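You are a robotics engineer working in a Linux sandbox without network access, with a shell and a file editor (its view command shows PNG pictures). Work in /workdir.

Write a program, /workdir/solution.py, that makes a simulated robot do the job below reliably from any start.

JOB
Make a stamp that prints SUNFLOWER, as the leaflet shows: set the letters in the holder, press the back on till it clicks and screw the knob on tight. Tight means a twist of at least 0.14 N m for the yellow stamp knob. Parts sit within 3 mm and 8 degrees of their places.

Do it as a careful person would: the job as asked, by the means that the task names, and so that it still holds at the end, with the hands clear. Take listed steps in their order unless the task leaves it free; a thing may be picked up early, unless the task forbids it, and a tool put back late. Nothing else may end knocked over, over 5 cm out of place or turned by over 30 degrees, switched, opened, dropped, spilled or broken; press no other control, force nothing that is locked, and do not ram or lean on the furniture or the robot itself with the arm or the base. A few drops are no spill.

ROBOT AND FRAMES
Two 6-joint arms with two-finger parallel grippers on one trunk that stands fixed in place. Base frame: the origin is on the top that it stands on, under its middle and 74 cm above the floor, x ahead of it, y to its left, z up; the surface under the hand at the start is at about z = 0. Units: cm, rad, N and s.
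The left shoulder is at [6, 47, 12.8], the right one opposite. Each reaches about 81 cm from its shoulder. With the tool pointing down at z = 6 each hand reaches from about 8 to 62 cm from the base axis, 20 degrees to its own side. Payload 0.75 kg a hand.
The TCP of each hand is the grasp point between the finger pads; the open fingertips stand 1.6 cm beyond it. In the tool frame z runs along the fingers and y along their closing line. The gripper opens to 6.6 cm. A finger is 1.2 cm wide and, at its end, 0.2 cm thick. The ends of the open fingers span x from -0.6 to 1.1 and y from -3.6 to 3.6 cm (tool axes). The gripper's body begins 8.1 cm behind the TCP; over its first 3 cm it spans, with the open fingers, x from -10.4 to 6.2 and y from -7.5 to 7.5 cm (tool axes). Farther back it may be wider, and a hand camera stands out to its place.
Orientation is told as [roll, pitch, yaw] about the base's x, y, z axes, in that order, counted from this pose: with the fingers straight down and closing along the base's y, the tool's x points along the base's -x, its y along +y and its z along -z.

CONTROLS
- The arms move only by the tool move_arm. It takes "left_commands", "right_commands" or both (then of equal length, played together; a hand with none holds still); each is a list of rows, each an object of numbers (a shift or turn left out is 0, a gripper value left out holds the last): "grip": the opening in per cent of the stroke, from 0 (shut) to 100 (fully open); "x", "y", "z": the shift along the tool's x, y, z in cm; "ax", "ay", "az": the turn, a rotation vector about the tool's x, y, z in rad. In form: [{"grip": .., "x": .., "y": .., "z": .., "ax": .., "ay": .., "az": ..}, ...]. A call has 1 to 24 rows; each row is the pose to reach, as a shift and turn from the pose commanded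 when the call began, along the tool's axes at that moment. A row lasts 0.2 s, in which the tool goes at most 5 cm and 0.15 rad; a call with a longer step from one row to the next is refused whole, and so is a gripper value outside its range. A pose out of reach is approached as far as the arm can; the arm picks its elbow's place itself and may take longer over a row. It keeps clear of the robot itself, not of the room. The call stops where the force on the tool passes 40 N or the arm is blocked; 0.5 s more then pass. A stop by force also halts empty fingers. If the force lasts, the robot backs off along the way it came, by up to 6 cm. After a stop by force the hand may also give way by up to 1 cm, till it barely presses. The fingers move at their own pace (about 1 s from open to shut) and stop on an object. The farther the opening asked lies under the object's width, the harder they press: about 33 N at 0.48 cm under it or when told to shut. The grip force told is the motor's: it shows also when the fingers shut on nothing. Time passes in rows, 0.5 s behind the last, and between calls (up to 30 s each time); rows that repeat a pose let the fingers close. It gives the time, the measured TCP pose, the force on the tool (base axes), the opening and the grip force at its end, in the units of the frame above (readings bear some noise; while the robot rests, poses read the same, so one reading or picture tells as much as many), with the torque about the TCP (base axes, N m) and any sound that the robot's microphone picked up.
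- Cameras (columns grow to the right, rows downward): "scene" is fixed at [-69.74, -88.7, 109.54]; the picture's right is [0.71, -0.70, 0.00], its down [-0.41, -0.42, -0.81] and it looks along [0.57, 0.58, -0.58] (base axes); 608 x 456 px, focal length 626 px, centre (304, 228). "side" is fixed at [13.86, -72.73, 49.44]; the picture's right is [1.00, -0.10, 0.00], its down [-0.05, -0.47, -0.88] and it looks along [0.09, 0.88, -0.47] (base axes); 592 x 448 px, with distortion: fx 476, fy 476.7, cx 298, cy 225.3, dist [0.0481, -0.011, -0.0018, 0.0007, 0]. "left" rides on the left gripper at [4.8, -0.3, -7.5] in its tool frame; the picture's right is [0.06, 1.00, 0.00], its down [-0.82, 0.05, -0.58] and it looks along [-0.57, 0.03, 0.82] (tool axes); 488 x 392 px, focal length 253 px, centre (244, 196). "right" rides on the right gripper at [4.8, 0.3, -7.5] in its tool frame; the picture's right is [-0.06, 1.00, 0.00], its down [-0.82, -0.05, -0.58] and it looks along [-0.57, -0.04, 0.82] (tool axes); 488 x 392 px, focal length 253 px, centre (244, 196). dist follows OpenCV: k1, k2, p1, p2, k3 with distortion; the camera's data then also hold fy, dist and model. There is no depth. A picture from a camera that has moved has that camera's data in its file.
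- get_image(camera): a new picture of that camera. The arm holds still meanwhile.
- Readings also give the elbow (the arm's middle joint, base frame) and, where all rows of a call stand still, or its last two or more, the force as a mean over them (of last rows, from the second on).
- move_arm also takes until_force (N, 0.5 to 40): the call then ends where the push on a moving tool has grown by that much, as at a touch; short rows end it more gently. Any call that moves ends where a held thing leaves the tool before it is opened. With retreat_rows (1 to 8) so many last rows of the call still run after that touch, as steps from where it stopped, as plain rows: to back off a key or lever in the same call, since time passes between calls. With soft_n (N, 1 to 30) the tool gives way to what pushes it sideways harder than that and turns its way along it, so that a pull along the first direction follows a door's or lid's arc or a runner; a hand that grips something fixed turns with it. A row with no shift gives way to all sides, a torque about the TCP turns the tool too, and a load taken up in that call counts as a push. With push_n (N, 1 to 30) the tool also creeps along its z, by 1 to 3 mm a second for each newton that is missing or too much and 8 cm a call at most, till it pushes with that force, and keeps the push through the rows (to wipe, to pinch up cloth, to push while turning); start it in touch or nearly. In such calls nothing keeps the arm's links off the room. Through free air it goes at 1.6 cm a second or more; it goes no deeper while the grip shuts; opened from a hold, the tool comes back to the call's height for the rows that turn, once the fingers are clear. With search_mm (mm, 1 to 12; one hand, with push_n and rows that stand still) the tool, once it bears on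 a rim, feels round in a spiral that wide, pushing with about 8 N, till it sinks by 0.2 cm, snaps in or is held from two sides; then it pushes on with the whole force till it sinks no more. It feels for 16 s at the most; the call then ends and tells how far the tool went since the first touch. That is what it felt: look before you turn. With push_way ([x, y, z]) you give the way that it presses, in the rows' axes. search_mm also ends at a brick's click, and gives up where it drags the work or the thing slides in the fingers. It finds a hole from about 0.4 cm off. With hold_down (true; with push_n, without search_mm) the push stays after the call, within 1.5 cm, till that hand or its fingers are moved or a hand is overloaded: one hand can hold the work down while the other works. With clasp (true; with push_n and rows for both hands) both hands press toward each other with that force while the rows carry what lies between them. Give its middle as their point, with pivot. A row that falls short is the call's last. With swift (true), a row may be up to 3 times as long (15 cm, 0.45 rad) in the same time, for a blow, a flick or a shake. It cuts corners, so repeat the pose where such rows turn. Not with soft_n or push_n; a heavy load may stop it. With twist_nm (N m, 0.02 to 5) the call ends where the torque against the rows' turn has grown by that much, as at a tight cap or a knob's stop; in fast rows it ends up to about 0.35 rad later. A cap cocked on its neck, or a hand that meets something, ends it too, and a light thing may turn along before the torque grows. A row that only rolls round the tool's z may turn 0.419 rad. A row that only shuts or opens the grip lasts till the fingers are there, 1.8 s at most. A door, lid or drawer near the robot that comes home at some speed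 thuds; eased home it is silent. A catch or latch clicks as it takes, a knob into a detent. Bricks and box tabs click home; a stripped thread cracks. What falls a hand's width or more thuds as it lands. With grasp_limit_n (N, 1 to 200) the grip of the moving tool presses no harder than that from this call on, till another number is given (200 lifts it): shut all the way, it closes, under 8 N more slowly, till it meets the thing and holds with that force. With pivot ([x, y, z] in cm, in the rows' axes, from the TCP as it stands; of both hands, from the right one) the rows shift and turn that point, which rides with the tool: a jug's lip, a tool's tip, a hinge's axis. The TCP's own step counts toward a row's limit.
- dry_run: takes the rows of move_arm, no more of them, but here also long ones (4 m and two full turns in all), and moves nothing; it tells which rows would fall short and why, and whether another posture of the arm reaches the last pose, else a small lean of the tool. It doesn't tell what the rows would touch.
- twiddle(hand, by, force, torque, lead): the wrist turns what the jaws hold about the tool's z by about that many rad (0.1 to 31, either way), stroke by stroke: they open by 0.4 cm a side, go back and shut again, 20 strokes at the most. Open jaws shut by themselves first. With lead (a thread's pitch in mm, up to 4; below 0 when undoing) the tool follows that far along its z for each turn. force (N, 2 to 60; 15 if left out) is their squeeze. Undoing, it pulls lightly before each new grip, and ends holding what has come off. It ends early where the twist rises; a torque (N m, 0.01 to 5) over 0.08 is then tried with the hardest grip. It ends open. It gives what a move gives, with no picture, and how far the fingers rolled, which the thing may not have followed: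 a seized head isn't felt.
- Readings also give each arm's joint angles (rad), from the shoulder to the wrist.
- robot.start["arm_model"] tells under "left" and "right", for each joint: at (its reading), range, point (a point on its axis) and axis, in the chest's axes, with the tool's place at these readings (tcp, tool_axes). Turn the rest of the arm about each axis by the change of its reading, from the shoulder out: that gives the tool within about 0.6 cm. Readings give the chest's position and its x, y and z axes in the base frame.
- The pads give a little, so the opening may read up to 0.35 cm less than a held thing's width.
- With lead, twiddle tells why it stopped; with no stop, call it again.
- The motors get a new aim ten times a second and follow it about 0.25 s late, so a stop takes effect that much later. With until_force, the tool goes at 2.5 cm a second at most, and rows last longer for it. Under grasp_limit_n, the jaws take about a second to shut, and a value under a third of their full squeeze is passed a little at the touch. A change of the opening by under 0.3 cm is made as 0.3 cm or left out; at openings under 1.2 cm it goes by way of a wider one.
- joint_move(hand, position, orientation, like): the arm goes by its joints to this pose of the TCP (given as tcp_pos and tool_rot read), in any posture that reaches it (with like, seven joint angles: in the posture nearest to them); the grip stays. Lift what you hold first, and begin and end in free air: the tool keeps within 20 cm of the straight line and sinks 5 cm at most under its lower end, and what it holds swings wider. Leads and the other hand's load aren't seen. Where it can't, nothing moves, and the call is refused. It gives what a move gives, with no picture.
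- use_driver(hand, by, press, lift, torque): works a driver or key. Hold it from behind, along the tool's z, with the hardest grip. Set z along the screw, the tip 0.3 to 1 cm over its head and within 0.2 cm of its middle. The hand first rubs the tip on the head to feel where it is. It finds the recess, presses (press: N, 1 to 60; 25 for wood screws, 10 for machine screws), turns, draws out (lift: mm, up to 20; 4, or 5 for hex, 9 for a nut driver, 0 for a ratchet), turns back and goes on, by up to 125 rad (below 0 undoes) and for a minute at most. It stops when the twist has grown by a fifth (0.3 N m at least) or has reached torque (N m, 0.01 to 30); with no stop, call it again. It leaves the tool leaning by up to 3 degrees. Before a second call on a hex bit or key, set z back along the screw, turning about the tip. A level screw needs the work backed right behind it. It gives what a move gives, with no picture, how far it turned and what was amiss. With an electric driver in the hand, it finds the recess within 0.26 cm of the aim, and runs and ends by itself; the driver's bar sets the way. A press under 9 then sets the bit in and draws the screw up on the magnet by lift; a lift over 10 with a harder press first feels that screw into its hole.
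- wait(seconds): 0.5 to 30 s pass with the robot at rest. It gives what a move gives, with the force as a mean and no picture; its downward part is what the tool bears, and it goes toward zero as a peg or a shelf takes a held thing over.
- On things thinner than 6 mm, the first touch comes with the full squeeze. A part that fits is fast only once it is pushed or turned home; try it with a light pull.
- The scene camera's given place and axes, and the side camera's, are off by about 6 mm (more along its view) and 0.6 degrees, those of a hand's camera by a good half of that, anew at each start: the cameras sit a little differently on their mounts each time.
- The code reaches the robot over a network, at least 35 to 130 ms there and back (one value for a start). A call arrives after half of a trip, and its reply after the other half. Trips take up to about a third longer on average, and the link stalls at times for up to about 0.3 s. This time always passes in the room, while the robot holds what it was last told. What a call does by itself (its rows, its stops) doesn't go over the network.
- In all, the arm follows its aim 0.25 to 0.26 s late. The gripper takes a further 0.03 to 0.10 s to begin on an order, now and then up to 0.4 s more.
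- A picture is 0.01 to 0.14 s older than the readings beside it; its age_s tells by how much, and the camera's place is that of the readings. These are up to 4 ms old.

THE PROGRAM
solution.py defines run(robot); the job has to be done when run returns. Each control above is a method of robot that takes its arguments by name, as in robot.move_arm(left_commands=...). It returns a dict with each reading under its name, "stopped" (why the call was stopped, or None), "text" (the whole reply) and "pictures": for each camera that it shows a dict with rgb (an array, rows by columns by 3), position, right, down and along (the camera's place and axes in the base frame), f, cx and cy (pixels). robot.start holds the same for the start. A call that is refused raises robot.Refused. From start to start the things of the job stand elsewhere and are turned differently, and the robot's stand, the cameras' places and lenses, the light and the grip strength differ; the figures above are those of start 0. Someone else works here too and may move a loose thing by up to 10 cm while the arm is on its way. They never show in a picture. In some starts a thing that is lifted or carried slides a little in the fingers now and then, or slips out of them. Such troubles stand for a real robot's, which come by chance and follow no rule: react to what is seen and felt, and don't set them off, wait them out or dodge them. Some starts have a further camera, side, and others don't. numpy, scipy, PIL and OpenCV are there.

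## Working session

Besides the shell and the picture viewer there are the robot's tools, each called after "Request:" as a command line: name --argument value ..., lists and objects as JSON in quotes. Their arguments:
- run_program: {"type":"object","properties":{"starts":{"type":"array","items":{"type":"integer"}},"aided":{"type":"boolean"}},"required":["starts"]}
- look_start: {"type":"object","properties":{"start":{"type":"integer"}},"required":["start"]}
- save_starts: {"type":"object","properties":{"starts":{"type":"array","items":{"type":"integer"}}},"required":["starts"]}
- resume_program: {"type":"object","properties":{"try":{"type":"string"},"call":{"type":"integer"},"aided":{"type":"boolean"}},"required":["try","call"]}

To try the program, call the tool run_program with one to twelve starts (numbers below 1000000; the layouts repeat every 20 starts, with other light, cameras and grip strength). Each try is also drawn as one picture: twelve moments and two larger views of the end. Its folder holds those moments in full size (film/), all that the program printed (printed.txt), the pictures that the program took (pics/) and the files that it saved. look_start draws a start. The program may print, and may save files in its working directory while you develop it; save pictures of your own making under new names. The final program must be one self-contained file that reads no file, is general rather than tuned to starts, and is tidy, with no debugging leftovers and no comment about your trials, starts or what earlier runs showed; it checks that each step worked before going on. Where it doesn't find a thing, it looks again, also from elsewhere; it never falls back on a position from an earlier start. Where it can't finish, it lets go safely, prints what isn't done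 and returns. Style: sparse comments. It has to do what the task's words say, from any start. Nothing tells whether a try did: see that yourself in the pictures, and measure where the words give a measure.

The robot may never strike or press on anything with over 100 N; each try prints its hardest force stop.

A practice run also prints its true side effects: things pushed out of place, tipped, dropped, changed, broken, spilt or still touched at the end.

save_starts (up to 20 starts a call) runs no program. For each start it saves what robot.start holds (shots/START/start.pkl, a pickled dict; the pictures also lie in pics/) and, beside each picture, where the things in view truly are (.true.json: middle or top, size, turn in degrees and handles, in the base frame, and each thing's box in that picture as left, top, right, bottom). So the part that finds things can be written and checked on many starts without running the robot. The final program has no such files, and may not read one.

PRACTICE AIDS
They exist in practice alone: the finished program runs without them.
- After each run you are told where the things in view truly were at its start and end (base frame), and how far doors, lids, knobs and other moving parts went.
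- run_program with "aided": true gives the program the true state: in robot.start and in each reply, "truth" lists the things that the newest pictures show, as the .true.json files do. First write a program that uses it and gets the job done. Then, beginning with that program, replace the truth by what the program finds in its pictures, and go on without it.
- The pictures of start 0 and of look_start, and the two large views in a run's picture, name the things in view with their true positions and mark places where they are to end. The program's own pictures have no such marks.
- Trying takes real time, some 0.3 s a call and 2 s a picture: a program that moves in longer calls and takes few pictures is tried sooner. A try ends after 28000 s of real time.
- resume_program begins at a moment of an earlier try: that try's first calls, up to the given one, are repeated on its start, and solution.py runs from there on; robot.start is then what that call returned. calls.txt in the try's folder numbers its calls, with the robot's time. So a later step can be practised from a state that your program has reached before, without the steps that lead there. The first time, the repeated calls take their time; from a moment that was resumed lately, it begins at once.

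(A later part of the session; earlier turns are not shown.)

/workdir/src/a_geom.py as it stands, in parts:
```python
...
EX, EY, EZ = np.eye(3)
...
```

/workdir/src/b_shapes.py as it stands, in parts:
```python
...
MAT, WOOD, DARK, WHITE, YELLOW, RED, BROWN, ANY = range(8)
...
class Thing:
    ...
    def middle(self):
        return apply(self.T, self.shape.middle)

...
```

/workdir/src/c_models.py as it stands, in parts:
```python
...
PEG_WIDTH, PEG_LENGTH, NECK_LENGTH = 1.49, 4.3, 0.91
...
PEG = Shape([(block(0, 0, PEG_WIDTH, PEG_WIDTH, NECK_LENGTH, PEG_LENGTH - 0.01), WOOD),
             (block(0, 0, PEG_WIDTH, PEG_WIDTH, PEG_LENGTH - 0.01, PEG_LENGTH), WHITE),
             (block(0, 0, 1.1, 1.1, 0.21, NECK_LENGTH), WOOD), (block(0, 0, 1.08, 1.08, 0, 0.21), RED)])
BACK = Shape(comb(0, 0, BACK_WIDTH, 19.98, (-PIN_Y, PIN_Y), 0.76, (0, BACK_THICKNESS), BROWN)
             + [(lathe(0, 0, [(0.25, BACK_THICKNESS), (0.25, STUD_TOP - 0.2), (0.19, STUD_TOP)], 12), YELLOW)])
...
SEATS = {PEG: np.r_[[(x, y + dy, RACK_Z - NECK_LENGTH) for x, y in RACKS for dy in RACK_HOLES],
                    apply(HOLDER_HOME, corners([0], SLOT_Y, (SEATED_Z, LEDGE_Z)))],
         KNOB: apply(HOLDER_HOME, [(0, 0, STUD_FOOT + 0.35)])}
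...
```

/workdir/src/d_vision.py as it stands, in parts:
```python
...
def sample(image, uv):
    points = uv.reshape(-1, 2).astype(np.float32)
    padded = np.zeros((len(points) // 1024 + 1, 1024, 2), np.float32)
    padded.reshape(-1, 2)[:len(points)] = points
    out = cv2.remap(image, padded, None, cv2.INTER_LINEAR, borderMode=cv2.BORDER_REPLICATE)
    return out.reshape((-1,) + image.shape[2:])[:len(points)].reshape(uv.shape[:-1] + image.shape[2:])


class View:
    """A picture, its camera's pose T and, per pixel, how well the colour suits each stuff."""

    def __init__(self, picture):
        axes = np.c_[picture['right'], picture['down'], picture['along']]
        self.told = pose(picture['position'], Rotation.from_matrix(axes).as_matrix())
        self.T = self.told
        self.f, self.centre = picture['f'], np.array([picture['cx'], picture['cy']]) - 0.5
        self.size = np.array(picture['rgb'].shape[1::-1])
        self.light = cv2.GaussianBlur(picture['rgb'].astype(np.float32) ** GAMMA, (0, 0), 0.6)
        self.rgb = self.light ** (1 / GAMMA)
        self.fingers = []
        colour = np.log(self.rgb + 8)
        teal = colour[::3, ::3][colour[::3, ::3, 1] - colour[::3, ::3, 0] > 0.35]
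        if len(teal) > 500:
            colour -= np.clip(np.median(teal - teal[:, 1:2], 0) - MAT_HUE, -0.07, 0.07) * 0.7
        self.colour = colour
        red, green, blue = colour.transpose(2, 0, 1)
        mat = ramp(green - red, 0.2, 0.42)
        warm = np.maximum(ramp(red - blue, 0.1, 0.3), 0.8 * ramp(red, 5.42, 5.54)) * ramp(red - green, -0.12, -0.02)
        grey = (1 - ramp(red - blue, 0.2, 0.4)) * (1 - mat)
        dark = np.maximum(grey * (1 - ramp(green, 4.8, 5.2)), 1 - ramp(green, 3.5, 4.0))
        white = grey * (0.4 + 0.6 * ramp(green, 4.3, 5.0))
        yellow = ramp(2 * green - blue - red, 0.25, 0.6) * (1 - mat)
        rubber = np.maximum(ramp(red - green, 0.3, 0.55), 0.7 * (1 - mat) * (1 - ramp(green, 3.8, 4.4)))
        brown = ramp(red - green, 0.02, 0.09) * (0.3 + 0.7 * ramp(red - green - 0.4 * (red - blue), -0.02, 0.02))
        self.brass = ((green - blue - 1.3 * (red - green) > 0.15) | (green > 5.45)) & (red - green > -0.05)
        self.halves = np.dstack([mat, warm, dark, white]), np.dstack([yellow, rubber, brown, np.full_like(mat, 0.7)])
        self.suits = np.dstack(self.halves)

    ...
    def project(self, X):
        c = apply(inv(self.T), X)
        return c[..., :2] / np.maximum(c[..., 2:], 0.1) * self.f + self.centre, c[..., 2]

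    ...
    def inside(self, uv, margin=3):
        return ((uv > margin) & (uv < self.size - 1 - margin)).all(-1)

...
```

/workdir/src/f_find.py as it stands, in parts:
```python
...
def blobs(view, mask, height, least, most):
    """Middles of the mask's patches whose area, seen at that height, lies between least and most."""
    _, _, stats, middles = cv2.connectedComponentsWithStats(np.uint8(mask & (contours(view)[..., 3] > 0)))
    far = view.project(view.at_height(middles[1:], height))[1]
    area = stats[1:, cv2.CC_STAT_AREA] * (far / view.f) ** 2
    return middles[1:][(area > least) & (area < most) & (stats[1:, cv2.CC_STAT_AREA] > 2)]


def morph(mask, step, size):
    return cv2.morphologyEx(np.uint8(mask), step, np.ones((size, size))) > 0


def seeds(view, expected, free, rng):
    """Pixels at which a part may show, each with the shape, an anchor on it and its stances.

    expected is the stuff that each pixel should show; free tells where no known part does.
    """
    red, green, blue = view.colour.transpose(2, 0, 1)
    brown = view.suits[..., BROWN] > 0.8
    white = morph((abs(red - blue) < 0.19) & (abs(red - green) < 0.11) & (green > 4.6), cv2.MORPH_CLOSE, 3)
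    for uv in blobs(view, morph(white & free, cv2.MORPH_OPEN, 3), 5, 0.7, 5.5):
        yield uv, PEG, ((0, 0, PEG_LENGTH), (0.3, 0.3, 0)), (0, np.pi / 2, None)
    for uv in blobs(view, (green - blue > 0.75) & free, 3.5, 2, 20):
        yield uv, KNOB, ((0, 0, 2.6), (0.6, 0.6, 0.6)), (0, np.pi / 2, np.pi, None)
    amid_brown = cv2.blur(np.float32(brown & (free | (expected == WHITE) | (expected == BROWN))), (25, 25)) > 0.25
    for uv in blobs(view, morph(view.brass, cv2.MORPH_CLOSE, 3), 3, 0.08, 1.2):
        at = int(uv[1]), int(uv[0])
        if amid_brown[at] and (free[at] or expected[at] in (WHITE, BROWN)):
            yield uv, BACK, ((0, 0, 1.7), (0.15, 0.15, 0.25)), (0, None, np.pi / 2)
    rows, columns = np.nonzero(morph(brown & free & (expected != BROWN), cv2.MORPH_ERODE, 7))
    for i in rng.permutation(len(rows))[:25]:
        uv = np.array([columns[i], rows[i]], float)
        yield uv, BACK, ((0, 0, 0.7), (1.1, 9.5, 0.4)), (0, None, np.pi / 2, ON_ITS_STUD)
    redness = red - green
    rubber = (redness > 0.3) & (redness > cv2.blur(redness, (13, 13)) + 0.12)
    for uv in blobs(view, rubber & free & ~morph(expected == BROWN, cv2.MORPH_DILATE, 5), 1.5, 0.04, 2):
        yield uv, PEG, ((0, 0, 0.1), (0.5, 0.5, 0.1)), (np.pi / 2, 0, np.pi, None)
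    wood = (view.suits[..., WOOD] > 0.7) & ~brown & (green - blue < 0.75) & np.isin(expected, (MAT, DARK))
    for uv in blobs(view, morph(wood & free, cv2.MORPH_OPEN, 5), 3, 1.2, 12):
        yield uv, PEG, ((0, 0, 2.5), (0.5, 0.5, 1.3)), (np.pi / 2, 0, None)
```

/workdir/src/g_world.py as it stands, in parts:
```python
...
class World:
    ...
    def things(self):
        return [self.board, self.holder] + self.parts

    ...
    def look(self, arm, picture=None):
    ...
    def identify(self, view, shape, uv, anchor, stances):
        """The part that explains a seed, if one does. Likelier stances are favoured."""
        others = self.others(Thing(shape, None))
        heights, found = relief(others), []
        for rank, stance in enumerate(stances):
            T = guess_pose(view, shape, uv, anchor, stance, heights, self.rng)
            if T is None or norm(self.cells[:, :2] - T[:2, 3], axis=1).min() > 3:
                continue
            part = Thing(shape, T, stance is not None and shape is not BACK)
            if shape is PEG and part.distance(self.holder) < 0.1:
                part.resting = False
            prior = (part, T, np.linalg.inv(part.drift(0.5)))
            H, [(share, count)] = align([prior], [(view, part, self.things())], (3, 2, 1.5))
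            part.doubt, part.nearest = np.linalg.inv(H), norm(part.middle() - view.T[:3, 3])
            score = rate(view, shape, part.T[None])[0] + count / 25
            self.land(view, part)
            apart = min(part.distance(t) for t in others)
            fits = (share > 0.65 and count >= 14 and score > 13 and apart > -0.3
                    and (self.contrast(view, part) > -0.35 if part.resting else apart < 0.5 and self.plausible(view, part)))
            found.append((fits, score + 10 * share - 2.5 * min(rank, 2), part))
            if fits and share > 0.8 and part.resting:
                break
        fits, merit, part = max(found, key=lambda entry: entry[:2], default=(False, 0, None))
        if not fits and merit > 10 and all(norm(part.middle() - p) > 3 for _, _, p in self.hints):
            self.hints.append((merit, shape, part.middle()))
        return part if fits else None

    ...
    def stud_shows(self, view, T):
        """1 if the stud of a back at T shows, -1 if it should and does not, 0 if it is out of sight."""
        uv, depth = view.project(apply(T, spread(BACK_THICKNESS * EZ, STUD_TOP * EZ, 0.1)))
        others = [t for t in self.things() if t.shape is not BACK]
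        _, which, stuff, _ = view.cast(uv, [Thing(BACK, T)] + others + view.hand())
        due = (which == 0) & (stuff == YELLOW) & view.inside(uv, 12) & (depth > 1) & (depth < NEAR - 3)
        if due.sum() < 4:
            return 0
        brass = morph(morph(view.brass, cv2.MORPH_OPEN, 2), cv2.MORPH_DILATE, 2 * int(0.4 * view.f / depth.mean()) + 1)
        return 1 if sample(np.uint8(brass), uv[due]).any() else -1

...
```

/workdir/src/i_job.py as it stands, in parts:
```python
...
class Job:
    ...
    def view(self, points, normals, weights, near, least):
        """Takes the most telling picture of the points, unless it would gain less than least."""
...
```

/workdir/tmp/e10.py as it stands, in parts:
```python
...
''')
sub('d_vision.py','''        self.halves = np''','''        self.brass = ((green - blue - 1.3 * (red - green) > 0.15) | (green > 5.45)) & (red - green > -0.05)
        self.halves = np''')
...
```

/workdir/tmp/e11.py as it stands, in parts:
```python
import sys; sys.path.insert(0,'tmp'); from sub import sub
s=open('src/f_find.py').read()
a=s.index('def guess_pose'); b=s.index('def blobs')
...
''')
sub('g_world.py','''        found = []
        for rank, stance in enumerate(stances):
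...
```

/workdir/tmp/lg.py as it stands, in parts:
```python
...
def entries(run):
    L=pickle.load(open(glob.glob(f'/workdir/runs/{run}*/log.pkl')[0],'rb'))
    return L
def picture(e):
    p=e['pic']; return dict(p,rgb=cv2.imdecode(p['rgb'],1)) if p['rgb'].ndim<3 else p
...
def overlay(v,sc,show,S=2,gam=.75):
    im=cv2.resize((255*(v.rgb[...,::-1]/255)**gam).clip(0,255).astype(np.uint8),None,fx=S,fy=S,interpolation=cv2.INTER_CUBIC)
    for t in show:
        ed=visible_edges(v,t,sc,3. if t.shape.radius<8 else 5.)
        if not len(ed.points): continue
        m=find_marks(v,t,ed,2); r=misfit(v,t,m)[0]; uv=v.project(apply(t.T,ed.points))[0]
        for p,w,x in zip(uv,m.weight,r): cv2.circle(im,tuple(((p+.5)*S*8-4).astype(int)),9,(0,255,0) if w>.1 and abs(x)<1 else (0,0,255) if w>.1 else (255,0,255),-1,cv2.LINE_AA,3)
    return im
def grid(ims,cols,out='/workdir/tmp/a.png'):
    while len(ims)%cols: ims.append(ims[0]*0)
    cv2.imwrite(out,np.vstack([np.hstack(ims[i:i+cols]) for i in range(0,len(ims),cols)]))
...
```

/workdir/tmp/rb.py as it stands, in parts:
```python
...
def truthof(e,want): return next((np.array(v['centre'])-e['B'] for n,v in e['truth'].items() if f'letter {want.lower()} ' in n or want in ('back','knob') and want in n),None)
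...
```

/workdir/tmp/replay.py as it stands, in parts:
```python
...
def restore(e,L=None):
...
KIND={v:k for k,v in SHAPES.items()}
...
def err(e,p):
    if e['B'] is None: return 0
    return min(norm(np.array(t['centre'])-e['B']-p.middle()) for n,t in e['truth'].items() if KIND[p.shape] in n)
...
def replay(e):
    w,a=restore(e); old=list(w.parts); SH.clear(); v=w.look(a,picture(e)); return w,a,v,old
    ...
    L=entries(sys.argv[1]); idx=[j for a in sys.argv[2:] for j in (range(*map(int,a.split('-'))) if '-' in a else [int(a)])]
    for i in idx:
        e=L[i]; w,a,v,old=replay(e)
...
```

View /workdir/tmp/a.png

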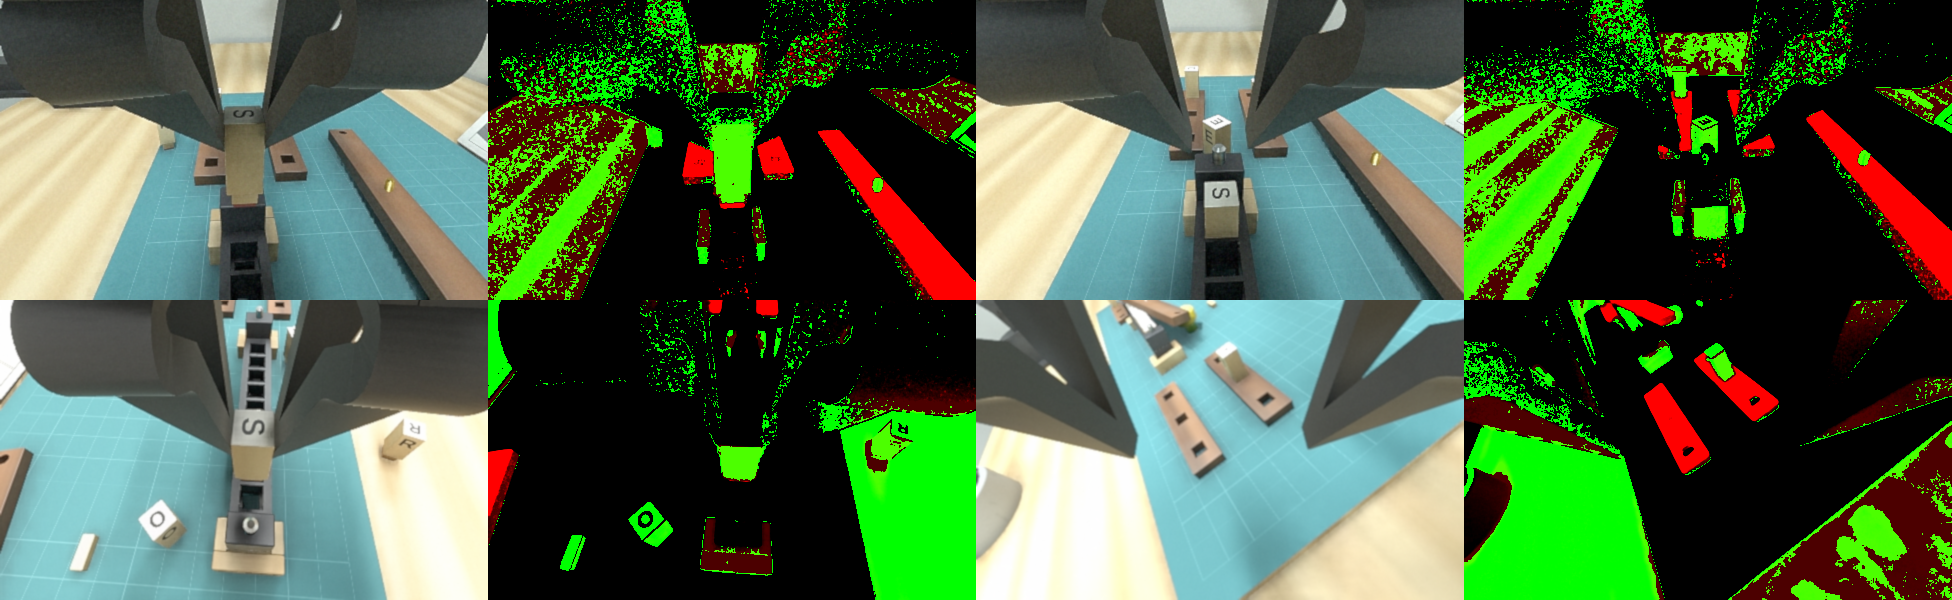

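```bash
cd /workdir; cat > tmp/e12.py <<'EOF'
import sys; sys.path.insert(0,'tmp'); from sub import sub
sub('d_vision.py','''        self.brass = ((green - blue - 1.3 * (red - green) > 0.15) | (green > 5.45)) & (red - green > -0.05)
''','''        brass = ((green - blue - 1.3 * (red - green) > 0.15) | (green > 5.45)) & (red - green > -0.05)
        self.brass = morph(morph(brass, cv2.MORPH_OPEN, 3), cv2.MORPH_CLOSE, 3)
''')
m='''def morph(mask, step, size):
    return cv2.morphologyEx(np.uint8(mask), step, np.ones((size, size))) > 0


'''
sub('f_find.py',m,''); sub('d_vision.py','class View:',m+'class View:')
sub('f_find.py','''(25, 25)) > 0.25
    for uv in blobs(view, morph(view.brass, cv2.MORPH_CLOSE, 3), 3, 0.08, 1.2):
        at = int(uv[1]), int(uv[0])
        if amid_brown[at] and''','''(25, 25))
    for uv in sorted(blobs(view, view.brass, 3, 0.08, 1.5), key=lambda uv: -sample(amid_brown, uv)):
        at = int(uv[1]), int(uv[0])
        if amid_brown[at] > 0.25 and''')
sub('g_world.py','morph(morph(view.brass, cv2.MORPH_OPEN, 2), cv2.MORPH_DILATE,','morph(view.brass, cv2.MORPH_DILATE,')
EOF
python tmp/e12.py; cd tmp; (python rb.py 025_start41:back:0:60:12 025_start57:back:118:137:6 025_start57:back:168:400:20 > /tmp/o1.txt 2>&1 &  python rb.py 023_start33:back:0:200:14 025_start52:back:0:200:16 024_start30:back:0:100:10 > /tmp/o2.txt 2>&1; wait); cat /tmp/o1.txt /tmp/o2.txt
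```

```text
025_start41:back:0:60:12 0(30):back~/0 6(22):back~/0 7(21):back~/0 8(20):back~/1 9(21):back~/5 10(23):back~/1 11(27):back~/0 19(56):back~/5 37(25):back~/0 38(24):back~/0 44(22):back~/1 46(26):back~/0
025_start57:back:118:137:6 118(21):- 119(20):back~/0 120(15):back~/1 121(20):back~/1 122(24):back~/2 123(19):back~/2
025_start57:back:168:400:20 173(55):- 177(19):back~/1GHOST r?[-7.4 -6.6  5.4] 182(23):- 185(29):- 186(21):-GHOST f?[-7.4 -6.2  5.1] 188(23):back~/10 194(15):back~/3 203(21):back~/15 207(28):back~/5 213(24):back~/2 214(42):-GHOST back[-4.4  8.8  3.8] 220(17):back~/1 222(18):back~/1 224(37):- 225(22):back~/4 236(30):back~/8 250(24):back~/2 253(28):back~/12 256(27):back~/2 261(18):back~/3
023_start33:back:0:200:14 0(30):back~/1 6(26):back~/0 10(28):back~/1 29(27):back~/1 37(24):back~/1 38(21):- 39(23):back~/1 49(25):back~/0 66(21):back~/1 77(37):- 78(36):- 79(36):-GHOST l?[-7.  -5.9  4.6] 94(14):back~/1 95(10):back~/1
025_start52:back:0:200:16 0(31):back~/2 1(38):back~/1 13(19):- 16(26):- 17(27):back~/1 18(18):back~/5 20(16):back~/2 22(16):back~/2 29(28):back~/2 30(26):- 31(27):back~/2 35(20):back~/1 36(19):back~/2 37(18):back~/2 38(18):back~/3 42(20):back~/0
024_start30:back:0:100:10 0(38):back~/1 30(29):back~/1 74(17):back~/0 75(16):back~/1 76(10):back~/0 78(10):- 80(13):- 84(14):- 85(13):- 86(16):-
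```

```bash
cd /workdir/tmp; (python why.py 025_start52 back 13 16 30 > /tmp/o1.txt; python why.py 023_start33 back 38 >> /tmp/o1.txt) & python why.py 025_start57 back 118 186 203 214 > /tmp/o2.txt; wait; cat /tmp/o1.txt /tmp/o2.txt | cut -c1-130 | grep -v "share 0.[0-4]"
```

```text
LOOK 13
  seed [161.  69.] (0, 0, 0.7)
      0 err 44>44 up1.00 share 0.87/104 score 13 apart -0.08 con 0.89/0.91 stud -1
      None err 38>38 up1.00 share 0.84/103 score 9 apart -0.04 con 0.92/0.94 stud -1
      2.5 err 97>97 up-0.74 share 0.63/72 score 10 apart -0.14 con 0.88/0.90 stud 0
  seed [164.  46.] (0, 0, 0.7)
      0 err 44>44 up1.00 share 0.85/103 score 12 apart -0.12 con 0.91/0.88 stud -1
      None err 23>24 up-1.00 share 0.88/103 score 9 apart 0.00 con 0.99/0.94 stud 0
      2.5 err 97>97 up-0.74 share 0.62/71 score 10 apart -0.14 con 0.90/0.83 stud 0
  => (np.float64(18.579397942382375), '-', [], 7.674118519)
LOOK 16
  seed [ 30.3 159.3] (0, 0, 1.7)
      0 err 12>11 up1.00 share 0.62/49 score 11 apart -0.02 con 0.78/0.78 stud 1
  seed [114. 140.] (0, 0, 0.7)
      0 err 2>1 up1.00 share 0.82/53 score 9 apart -0.00 con 0.94/0.92 stud 1
  seed [ 57. 150.] (0, 0, 0.7)
      0 err 12>11 up1.00 share 0.55/46 score 11 apart -0.01 con 0.80/0.78 stud 1
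  => (np.float64(26.19840662715123), '-', [], 7.0993124299999995)
LOOK 30
  => (np.float64(26.188895424069116), '-', [], 0.725387916999999)
LOOK 38
  seed [471.2 176.8] (0, 0, 1.7)
      0 err 1>1 up1.00 share 0.79/66 score 8 apart 0.01 con 0.66/0.69 stud 1
  seed [475. 189.] (0, 0, 0.7)
      0 err 1>1 up1.00 share 0.81/68 score 8 apart 0.01 con 0.66/0.68 stud 1
      1.6 err 121>118 up-0.03 share 0.50/6 score 4 apart -0.05 con 0.14/0.18 stud 0
  seed [427.  97.] (0, 0, 0.7)
      0 err 1>1 up1.00 share 0.79/68 score 8 apart 0.00 con 0.65/0.68 stud 1
  => (np.float64(21.108827444240525), '-', [], 12.29795543)
LOOK 118
  seed [211.  73.] (0, 0, 0.7)
      0 err 1>0 up1.00 share 0.84/95 score 21 apart 0.02 con 0.43/0.46 stud -1
      None err 10>8 up-1.00 share 0.54/60 score 20 apart -0.36 con 0.51/0.52 stud 0
      1.6 err 17>17 up-0.00 share 0.80/49 score 11 apart -0.02 con 0.66/0.65 stud -1
      2.5 err 16>18 up-0.70 share 0.58/88 score 15 apart -0.22 con 0.52/0.55 stud 0
  => (np.float64(21.016210431473024), '-', [], 6.993203962000001)
LOOK 186
  seed [301.1 100.6] (0, 0, 1.7)
      0 err 16>14 up0.97 share 0.53/56 score 17 apart -0.32 con 0.97/0.96 stud 1
      None err 19>18 up-0.97 share 0.57/60 score 23 apart -0.27 con 0.94/0.92 stud 0
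  seed [221.  73.] (0, 0, 0.7)
      0 err 22>21 up0.98 share 0.55/59 score 17 apart -0.15 con 0.86/0.87 stud -1
      2.5 err 17>16 up-0.76 share 0.53/87 score 19 apart -0.19 con 0.93/0.94 stud 0
  seed [413. 130.] (0, 0, 0.7)
      0 err 15>13 up0.96 share 0.50/56 score 17 apart -0.02 con 0.92/0.88 stud 1
      None err 14>13 up0.93 share 0.56/67 score 21 apart 0.00 con 0.95/0.96 stud 1
      2.5 err 19>19 up-0.74 share 0.58/88 score 20 apart -0.00 con 0.94/0.93 stud 0
  => (np.float64(21.45263568044568), '-', ['GHOST f?[-7.4 -6.2  5.1]'], 8.998808866000001)
LOOK 203
  seed [240.2  85.7] (0, 0, 1.7)
      0 err 15>12 up0.93 share 0.65/104 score 25 apart -0.00 con 0.90/0.91 stud 1
      None err 18>17 up0.94 share 0.71/118 score 25 apart -0.17 con 0.91/0.92 stud 1
      1.6 err 13>13 up0.01 share 0.53/80 score 19 apart -0.09 con 0.97/0.97 stud 1
  => (np.float64(21.47734533192983), 'back~/15', [], 3.0532133159999972)
LOOK 214
  seed [295. 283.] (0, 0, 0.7)
      0 err 88>89 up0.98 share 0.78/18 score 18 apart -0.00 con 0.24/0.18 stud 0
      None err 89>89 up0.98 share 0.68/13 score 20 apart -0.02 con 0.28/0.18 stud 0
  => (np.float64(42.43344284343197), '-', ['GHOST back[-4.4  8.8  3.8]'], 3.571452279999999)
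```

```bash
cd /workdir; python - <<'EOF'
import sys; sys.path.insert(0,'tmp'); from sub import sub
sub('g_world.py','count >= 14 and score','count >= (30 if shape is BACK else 14) and score')
EOF
for r in 41 42 45 51 52 56 57 58; do echo "== $r"; awk '/ look /{l=$4} /DROP/ && !/SETBACK/{printf "%s@%s ",$4,l}' runs/025_start$r/log.txt; echo; done; cat tmp/q2.py
```

```text
== 41
U@15 F@43 L@68 
== 42
S@4 F@50 O@69 W@87 E@112 
== 45
S@7 U@23 N@28 F@52 L@126 R@183 
== 51
S@4 O@52 E@76 back@96 
== 52
U@13 F@47 W@73 E@103 
== 56
U@15 F@35 L@50 O@63 W@119 E@146 R@165 
== 57
U@17 R@100 back@117 
== 58
N@22 E@90 back@119 
from lg import *
L=entries(sys.argv[1]); np.set_printoptions(precision=2,suppress=True,linewidth=160)
for want in sys.argv[2:]:
    last=None
    for i,e in enumerate(L):
        tr=[v for n,v in e['truth'].items() if f'letter {want.lower()} ' in n or want in ('back','knob') and want in n]
        if not tr or e['B'] is None: continue
        c=np.r_[np.array(tr[0]['centre'])-e['B'],tr[0]['yaw']]
        if last is None or abs(c-last)[:3].max()>.15: print(want,i,'c'+e['tag'],c)
        last=c
```

```bash
cd /workdir/tmp; cat > bench.sh <<'EOF'
mk(){ r=$1; shift; for x in "$@"; do l=${x%@*}; i=${x#*@}; echo -n "025_start$r:$l:$((i+1)):$((i+14)):5 "; done; }
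python rb.py $(mk 41 U@15 F@43) $(mk 42 S@4 F@50 O@69 W@87 E@112) $(mk 45 S@7 U@23 N@28 F@52 L@126 R@183) $(mk 51 S@4 O@52) > /tmp/o1.txt 2>&1 &
python rb.py $(mk 51 E@76) $(mk 52 U@13 F@47 W@73 E@103) $(mk 56 U@15 F@35 L@50 O@63 W@119 E@146 R@165) $(mk 57 U@17 R@100) $(mk 58 N@22 E@90) > /tmp/o2.txt 2>&1; wait; cat /tmp/o1.txt /tmp/o2.txt | sed 's/025_start//'
EOF
time bash bench.sh
```

```text
41:U:16:29:5 16(25):e?/1u-0.0 17(21):s?/1u0.0 19(42):s?/1u0.0 20(17):U/1u-0.0 21(14):-
41:F:44:57:5 44(22):s?/1u0.0GHOST y?[-5.5 10.7  5.2] 45(18):f?/1u-0.0 46(19):F/1u-0.0 47(15):s?/1u0.0 48(9):s?/0u0.0
42:S:5:18:5 5(24):s?/1u-0.0 7(28):S/1u0.0 8(18):S~/1u-0.0 9(15):S/1u0.0 10(10):S/1u-0.0
42:F:51:64:5 51(23):-GHOST y?[-11.   10.8   5.2] 53(27):- 54(36):- 55(22):s?/1u0.0 56(19):F/1u-0.0
42:O:70:83:5 70(22):o?~/2 71(25):o?~/3 76(19):u?~/12 77(13):- 78(14):o?~/6
42:W:88:101:5 88(25):s?/2u0.0 89(21):s?/1u-0.0 90(17):W/1u-0.0 91(16):s?/1u0.0 92(10):w?/1u0.0
42:E:113:126:5 113(19):E~/3 114(19):-GHOST l?[-10.4  -3.6   3.2] 116(31):- 117(18):l?~/1 119(15):s?~/1
45:S:8:21:5 8(43):- 9(20):- 12(27):- 13(13):S~/5 14(20):-
45:U:24:37:5 24(21):U~/5 25(39):- 30(34):-
45:N:29:42:5 29(24):s?/1u0.0 30(17):N/1u-0.0 31(15):n?/1u0.0 32(10):N/1u0.0 36(16):n?/1u0.0
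45:F:53:66:5 53(23):- 54(25):s?/1u0.0 55(19):f?/1u-0.0 56(18):F/1u-0.0 57(16):s?/1u-0.0
45:L:127:140:5 127(20):L~/12 128(13):L~/1 129(10):L~/1 134(14):L~/1 135(27):-
45:R:184:197:5 184(20):a?~/14 185(20):R~/3 187(28):- 189(12):- 193(31):-
51:S:5:18:5 5(38):s?/1 6(28):s?/1 7(22):S/1 8(14):S/1 9(11):S/1
51:O:53:66:5 53(24):O/1u0.0 54(19):O/1u-0.0 55(17):l?~/17 56(10):O/1u-0.0 58(10):-
51:E:77:90:5 77(21):E/1 78(14):E/1 79(11):E/1 81(11):- 84(14):f?~/9u0.9
52:U:14:27:5 17(27):u?/1u0.0 18(18):U/1u-0.0 19(17):u?/1u0.0 20(15):u?/1u0.0 21(9):u?/1u0.0
52:F:48:61:5 49(21):F/1 50(14):F/1 51(11):F/1 53(11):- 56(14):-
52:W:74:87:5 75(26):e?/25u-0.0 76(33):w?/1u0.0 81(18):w?/1u0.0 82(19):- 83(15):-
52:E:104:117:5 104(24):e?/1u0.0 105(16):E/1u-0.0 106(15):e?/1u0.0 107(9):e?/1u0.0 109(9):-
56:U:16:29:5 16(26):u?/1 17(15):U/1 18(14):U/1 19(11):u?/1 21(10):-
56:F:36:49:5 36(27):s?/4u-0.0 37(21):- 41(15):s?/1u0.0 42(18):F/1u-0.0 43(20):s?/2u-0.0
56:L:51:64:5 51(19):L~/5 52(13):L~/2 53(11):L~/1 58(14):L~/1 62(17):-
56:O:64:77:5 64(22):o?~/2 65(23):o?~/2 66(22):o?~/2 67(15):O~/2 68(18):d?~/4
56:W:120:133:5 120(28):w?/1u-0.0 121(24):w?/1u0.0 122(20):W/1u-0.0 123(15):w?/1u0.0 124(10):a?/1u0.0GHOST s?[-10.    3.2   3. ]
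56:E:147:160:5 147(23):f?~/11 148(21):E~/7 149(13):E~/2 150(10):E~/2 151(14):-
56:R:166:179:5 166(21):R/1 167(14):R/1 168(11):R/1 170(11):- 172(14):R/1
57:U:18:31:5 18(32):- 20(26):-GHOST y?[-20.9  -1.3   2.2] 21(24):s?/1u-0.0 22(19):- 23(17):s?/1u-0.0
57:R:101:114:5 101(24):R~/7 102(23):- 106(16):R~/5 112(14):-
58:N:23:36:5 23(27):- 24(25):- 25(36):n?/1u0.0 26(19):- 27(17):-
58:E:91:104:5 91(23):- 92(25):r?~/15 96(26):- 98(20):y?~/22u0.8 102(14):f?~/12
real	2m37.384s
user	5m4.802s
sys	0m2.230s
```

```bash
cd /workdir/tmp; cat > vw.py <<'EOF'
# RUN:want:idx ... : crop round the truth after rediscovery, with overlays of new parts
from rb import *
ims=[]
for spec in sys.argv[1:]:
    run,want,i=spec.split(':'); run=run if '_' in run else '025_start'+run; e=entries(run)[int(i)]
    w,a=restore(e); c=truthof(e,want); kind=want if len(want)>1 else 'peg'
    w.parts=[p for p in w.parts if p is a.load or not(KIND[p.shape]==kind and norm(p.middle()-c)<(1.45 if kind=='peg' else 99))]; old=list(w.parts)
    v=w.look(a,picture(e)); new=[p for p in w.parts if p not in old]
    g=[p for p in new if err(e,p)>1.2]; uv=v.project(g[0].middle() if g else c)[0]
    im=np.pad(overlay(v,w.things(),new,2),((200,200),(200,200),(0,0))); x,y=(uv*2).astype(int).clip(0,[976,784])+200
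    im=im[y-140:y+140,x-160:x+160][::-1,::-1].copy(); cv2.putText(im,spec+('G' if g else ''),(5,15),0,.5,(0,0,255),1); ims.append(im)
grid(ims,5)
EOF
python vw.py 45:S:9 45:S:14 45:U:24 58:E:91 58:E:92 58:E:102 58:N:24 58:N:26 42:F:53 57:R:102 41:F:44 42:F:51 42:E:114 56:W:124 57:U:20
```

```text
(no output)
```

View /workdir/tmp/a.png

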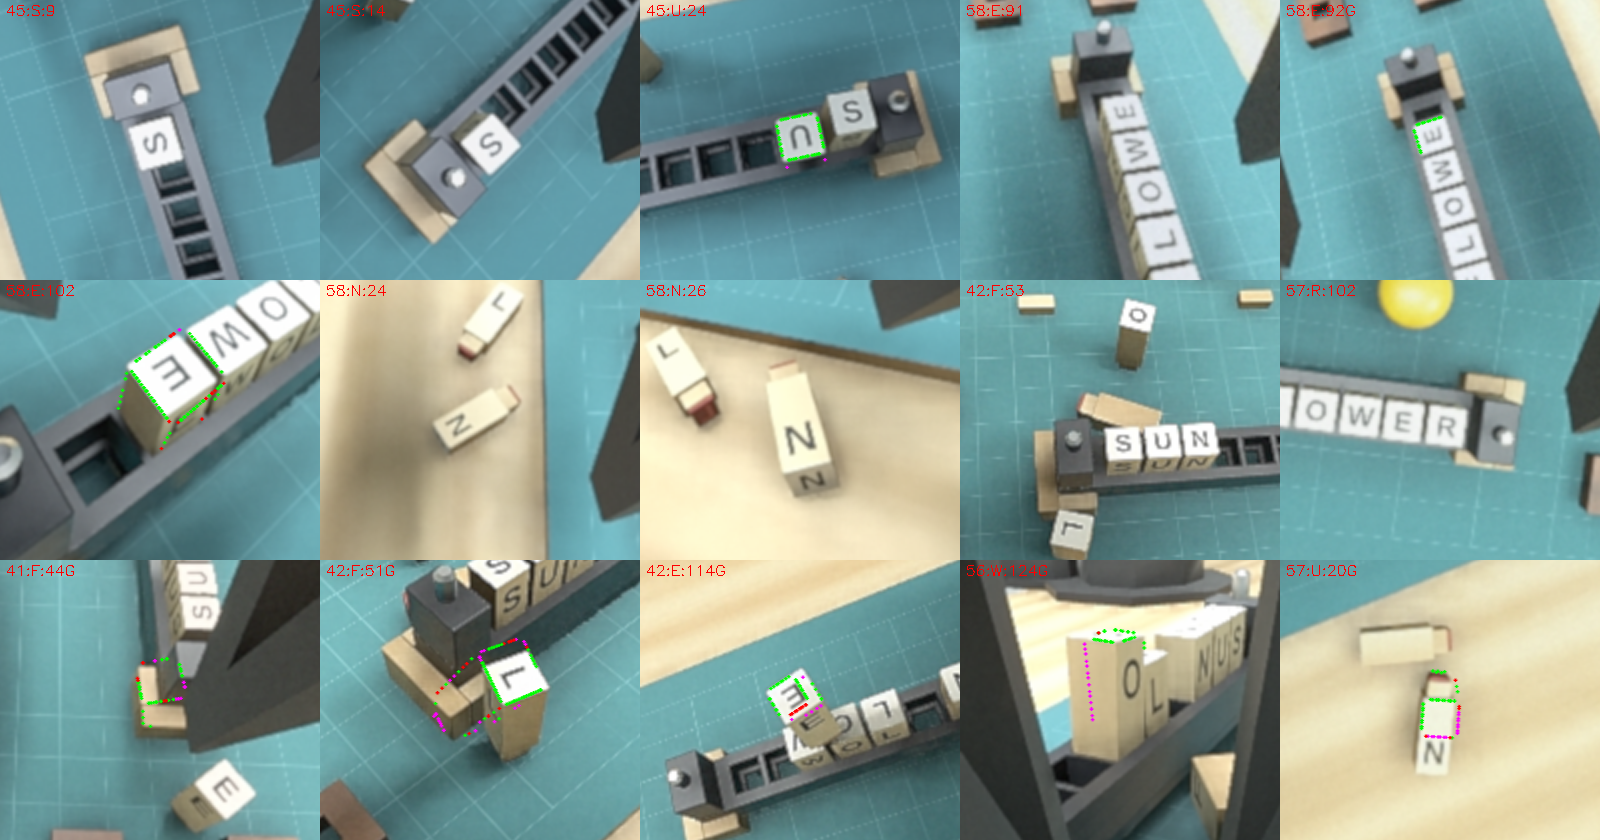

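```bash
cd /workdir/tmp; (python why.py 025_start45 S 9 14; python why.py 025_start58 E 91 92 102; python why.py 025_start57 R 102) > /tmp/o1.txt & (python why.py 025_start58 N 24 26; python why.py 025_start42 F 53;python why.py 025_start42 L 51; python why.py 025_start42 E 114; python why.py 025_start57 N 20) > /tmp/o2.txt; wait; cat /tmp/o1.txt /tmp/o2.txt | cut -c1-110 | grep -v "share 0.[0-3]" | sed 's/ stud False//; s/np.float64//'
```

```text
LOOK 9
  => ((20.235437490333936), '-', [], 5.222899427)
LOOK 14
  => ((20.35774701994976), '-', [], 1.1175749540000002)
LOOK 91
  seed [211.4 165.9] (0, 0, 4.3)
      0 err 10>10 up1.00 share 0.89/39 score 12 apart -0.34 con -0.09/-0.18
      None err 20>19 up0.84 share 0.63/22 score 16 apart -0.13 con 0.76/0.79
  => ((22.783673607575047), '-', [], 2.147619344)
LOOK 92
  => ((25.46519354984414), 'r?~/15', [], 5.2215889230000005)
LOOK 102
  seed [259.9  74. ] (0, 0, 4.3)
      None err 23>19 up0.95 share 0.78/87 score 18 apart -0.07 con 0.34/0.41
  seed [319.   82.4] (0, 0, 4.3)
      None err 55>54 up0.77 share 0.44/40 score 14 apart -0.13 con -0.05/-0.01
  => ((14.410412939877462), 'f?~/12', [], 2.6497633670000003)
LOOK 102
  seed [190.8 146.4] (0, 0, 4.3)
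      0 None
      None err 22>22 up0.97 share 0.47/15 score 22 apart -0.03 con 0.98/0.98
  => ((23.004441252401712), '-', [], 1.6481666080000001)
LOOK 24
  => ((25.040784357537262), '-', [], 5.05681995)
LOOK 26
  => ((18.617706834574957), '-', [], 1.8175657549999995)
LOOK 53
  seed [249.4 238.8] (0, 0, 2.5)
      1.6 err 2>1 up0.01 share 0.95/21 score 11 apart 0.00 con 0.97/0.95
      None err 57>52 up0.58 share 0.67/40 score 17 apart -0.00 con 0.76/0.68
  => ((27.37904296582618), '-', [], 2.057685237)
LOOK 51
  seed [222.2 248.5] (0, 0, 4.3)
      0 err 1>1 up1.00 share 0.94/87 score 27 apart -0.00 con 0.96/0.93
      None err 1>1 up1.00 share 0.98/96 score 26 apart 0.00 con 0.97/0.96
  seed [255.3 253.2] (0, 0, 2.5)
      0 err 22>21 up1.00 share 0.54/43 score 10 apart -0.44 con 0.76/0.41
      None err 29>29 up-0.17 share 0.65/50 score 16 apart -0.15 con 0.90/0.44
  => ((17.46492938904603), 'L/1', [], 4.813020576)
LOOK 114
  seed [258.2 166.5] (0, 0, 4.3)
      None err 19>20 up0.28 share 0.51/24 score 13 apart -0.00 con -0.37/-0.38
  seed [267.4 184.9] (0, 0, 4.3)
      None err 11>12 up0.24 share 0.46/23 score 15 apart -0.11 con -0.02/-0.03
  seed [246.7 212.5] (0, 0, 4.3)
      0 err 51>51 up1.00 share 0.57/23 score 17 apart -0.19 con 0.91/0.90
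      1.6 err 67>66 up0.00 share 0.65/15 score 7 apart -0.22 con 0.51/0.51
      None err 56>56 up0.92 share 0.80/33 score 20 apart -0.00 con 0.81/0.80
  => ((19.47455824420762), '-', ['GHOST l?[-10.4  -3.6   3.2]'], 7.016682181)
LOOK 20
  seed [240.9  70. ] (0, 0, 4.3)
      0 err 20>20 up1.00 share 0.55/34 score 16 apart -0.00 con 0.91/0.40
      1.6 err 16>16 up0.00 share 0.80/41 score 7 apart -0.00 con 0.89/0.39
      None err 13>13 up0.71 share 0.64/34 score 16 apart 0.00 con 0.60/0.07
  => ((26.84405533171291), 'y?~/21', [], 1.482859229)
```

```bash
cd /workdir; cat > tmp/e13.py <<'EOF'
import sys; sys.path.insert(0,'tmp'); from sub import sub
sub('f_find.py','''    for uv in blobs(view, morph(white & free, cv2.MORPH_OPEN, 3), 5, 0.7, 5.5):
        yield uv, PEG, ((0, 0, PEG_LENGTH), (0.3, 0.3, 0)), (0, np.pi / 2, None)
''','''    labels, depth = view.project(SEATS[PEG] + PEG_LENGTH * EZ)
    whiteness = sample(cv2.blur(np.float32(white & free), (11, 11)), labels) * view.inside(labels) * (depth > 1)
    for uv in labels[whiteness > 0.65]:
        yield uv, PEG, ((0, 0, PEG_LENGTH), (0.1, 0.1, 0)), (0,)
    for least in (5.1, 0):
        for uv in blobs(view, morph(white & free & (green > least), cv2.MORPH_OPEN, 3), 5, 0.7, 5.5):
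            yield uv, PEG, ((0, 0, PEG_LENGTH), (0.3, 0.3, 0)), (0, np.pi / 2, None)
''')
sub('f_find.py','''(np.pi / 2, 0, None)
''','''(np.pi / 2, 0, None)
    ink = cv2.medianBlur(np.uint8(green * 40), 15) / 40 > np.maximum(green + 0.3, 4.9)
    for uv in blobs(view, morph(ink & free & ~morph(expected != WOOD, cv2.MORPH_DILATE, 7), cv2.MORPH_CLOSE, 5), 1.5, 0.15, 0.9):
        yield uv, PEG, ((-0.4, 0, 3.5), (0.4, 0.75, 0.5)), (np.pi / 2, 0)
''')
sub('f_find.py','(redness > 0.3) & (redness > cv2.blur(redness, (13, 13)) + 0.12)','(redness > 0.2) & (redness > cv2.blur(redness, (13, 13)) + 0.11)')
sub('g_world.py','fits = (share > 0.65 and','fits = (share > (0.76 if stance is None else 0.65) and')
EOF
python tmp/e13.py; cd tmp; time bash bench.sh
```

```text
41:U:16:29:5 16(25):e?/1u-0.0 17(21):s?/1u0.0 19(42):s?/1u0.0 20(17):U/1u-0.0 21(14):-
41:F:44:57:5 44(22):s?/1u0.0 45(18):f?/1u-0.0 46(19):F/1u-0.0 47(15):s?/1u0.0 48(9):s?/0u0.0
42:S:5:18:5 5(24):s?/1u-0.0 7(28):S/1u0.0 8(18):S/1u-0.0 9(15):S/1u0.0 10(10):S/1u-0.0
42:F:51:64:5 51(23):-GHOST l?[-8.2 10.8  3.3] 53(27):- 54(36):- 55(22):s?/1u0.0 56(19):F/1u-0.0
42:O:70:83:5 70(22):o?~/2 71(25):o?~/3 76(19):o?~/3 77(13):- 78(14):o?~/6
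42:W:88:101:5 88(25):s?/2u-0.0 89(21):s?/1u-0.0 90(17):W/1u-0.0 91(16):s?/1u0.0 92(10):w?/1u0.0
42:E:113:126:5 113(19):E~/2 114(19):E~/1 116(31):- 117(18):l?~/1 119(15):-
45:S:8:21:5 8(43):- 9(20):S~/7 12(27):l?~/13 13(13):w?~/5 14(20):S~/5
45:U:24:37:5 24(21):U~/5 25(39):- 30(34):-
45:N:29:42:5 29(24):s?/1u0.0 30(17):N/1u-0.0 31(15):n?/1u0.0 32(10):N/1u0.0 36(16):n?/1u0.0
45:F:53:66:5 53(23):- 54(25):s?/1u0.0 55(19):f?/1u-0.0 56(18):F/1u-0.0GHOST l?[-9.1  4.4  3.1] 57(16):s?/1u-0.0
45:L:127:140:5 127(20):L~/10 128(13):L~/1 129(10):L~/1 134(14):L~/2 135(27):-GHOST l?[-24.2   2.2   0.7]
45:R:184:197:5 184(20):R~/7 185(20):R~/6 187(28):- 189(12):- 193(31):-
51:S:5:18:5 5(38):s?/1 6(28):s?/1 7(22):S/1 8(14):S/1 9(11):S/1
51:O:53:66:5 53(24):O/1u0.0 54(19):O/1u-0.0 55(17):d?/1u-0.0 56(10):O/1u-0.0 58(10):-
51:E:77:90:5 77(21):E/1GHOST s?[-6.7 10.4  6.9] 78(14):E/1 79(11):E/1 81(11):- 84(14):E~/2
52:U:14:27:5 17(27):u?/1u0.0 18(18):U~/1u-0.0 19(17):l?~/7u0.5 20(15):u?/1u0.0 21(9):u?/1u0.0
52:F:48:61:5 49(21):F/1 50(14):F/1 51(11):F/1 53(11):- 56(14):l?~/5
52:W:74:87:5 75(26):e?/25u-0.0 76(33):w?/1u0.0 81(18):w?/1u0.0 82(19):- 83(15):-
52:E:104:117:5 104(24):e?/1u0.0 105(16):E/1u-0.0 106(15):e?/1u0.0 107(9):e?/1u0.0 109(9):-
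56:U:16:29:5 16(26):u?/1 17(15):U/1 18(14):U/1 19(11):u?/1 21(10):-
56:F:36:49:5 36(27):s?/4u-0.0 37(21):- 41(15):s?/1u0.0 42(18):F/1u-0.0 43(20):s?/2u-0.0
56:L:51:64:5 51(19):L~/5 52(13):L~/7 53(11):L~/1 58(14):L~/1 62(17):-
56:O:64:77:5 64(22):o?~/2 65(23):o?~/2 66(22):o?~/10 67(15):O~/2 68(18):d?~/4
56:W:120:133:5 120(28):w?/1u-0.0 121(24):w?/1u0.0 122(20):W/1u-0.0 123(15):w?/1u0.0 124(10):a?/1u0.0GHOST s?[-10.7   2.4   3.1]
56:E:147:160:5 147(23):E~/4 148(21):E~/3 149(13):E~/2 150(10):E~/2 151(14):-
56:R:166:179:5 166(21):R/1 167(14):R/1 168(11):R/1 170(11):- 172(14):R/1
57:U:18:31:5 18(32):u?/1u-0.0 20(26):s?/1u-0.0 21(24):s?/1u-0.0 22(19):U/1u-0.0 23(17):s?/1u-0.0
57:R:101:114:5 101(24):R~/7 102(23):R~/0 106(16):R~/2 112(14):-
58:N:23:36:5 23(27):N/1u0.0 24(25):- 25(36):n?/1u0.0 26(19):N/1u-0.0 27(17):N/1u-0.0
58:E:91:104:5 91(23):y?~/18u0.8 92(25):E~/8 96(26):- 98(20):E~/0 102(14):E~/3
real	2m59.047s
user	5m47.741s
sys	0m2.461s
```

```bash
cd /workdir/tmp; sed -i 's/    for i in idx:$/    for i in [i for i in idx if i<len(L)]:/' replay.py; cat > gh.sh <<'EOF'
for s in "$@"; do python replay.py $s 0-400 > /tmp/r_$s.txt 2>&1 & if (( ++n % 2 == 0 )); then wait; fi; done; wait
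for s in "$@"; do echo == $s $(wc -l < /tmp/r_$s.txt); grep -B1 "FALSE\|Error" /tmp/r_$s.txt | grep -v "^--" | sed 's/np.float64//g' | awk '/FALSE/{print "   ",$0} !/FALSE/{printf "%s:",$1; for(i=2;i<=NF;i++) if($i ~ /^\+/) printf " %s",$i}' | cut -c1-170; grep -o "^[0-9]*\|LOST [^ ]*" /tmp/r_$s.txt | grep -B1 LOST | grep -v "^--" | tr '\n' ' '; echo; done
EOF
time bash gh.sh 024_start21 024_start30 024_start26 024_start29 024_start35 024_start39
```

```text
== 024_start21 104
67 LOST back:0.20 
== 024_start30 96
6 LOST back:0.33 
== 024_start26 110
5: +r?~:0.00/28        FALSE [13.554 -4.031  2.824] [-0.683 -0.212  0.699] 0.8899999999999999 [(-0.0), (8.71)]
9: +a?:0.00/5        FALSE [-2.911 21.936  3.04 ] [-0.    -0.001  1.   ] 0.8900194110677143 [(-0.21), (9.7)]

== 024_start29 98

== 024_start35 104
0: +d?:0.00/3 +a?:0.00/1 +f?:0.00/1 +o?:0.00/1 +knob:0.00/8 +back~:0.00/1        FALSE [ 9.663 -4.347  2.64 ] [-0.  0. -1.] 0.8901020396504502 [(0.0), (5.31)]
2 LOST knob:0.03 79 LOST knob:0.00 
== 024_start39 123

real	8m20.160s
user	15m54.486s
sys	0m6.053s
```

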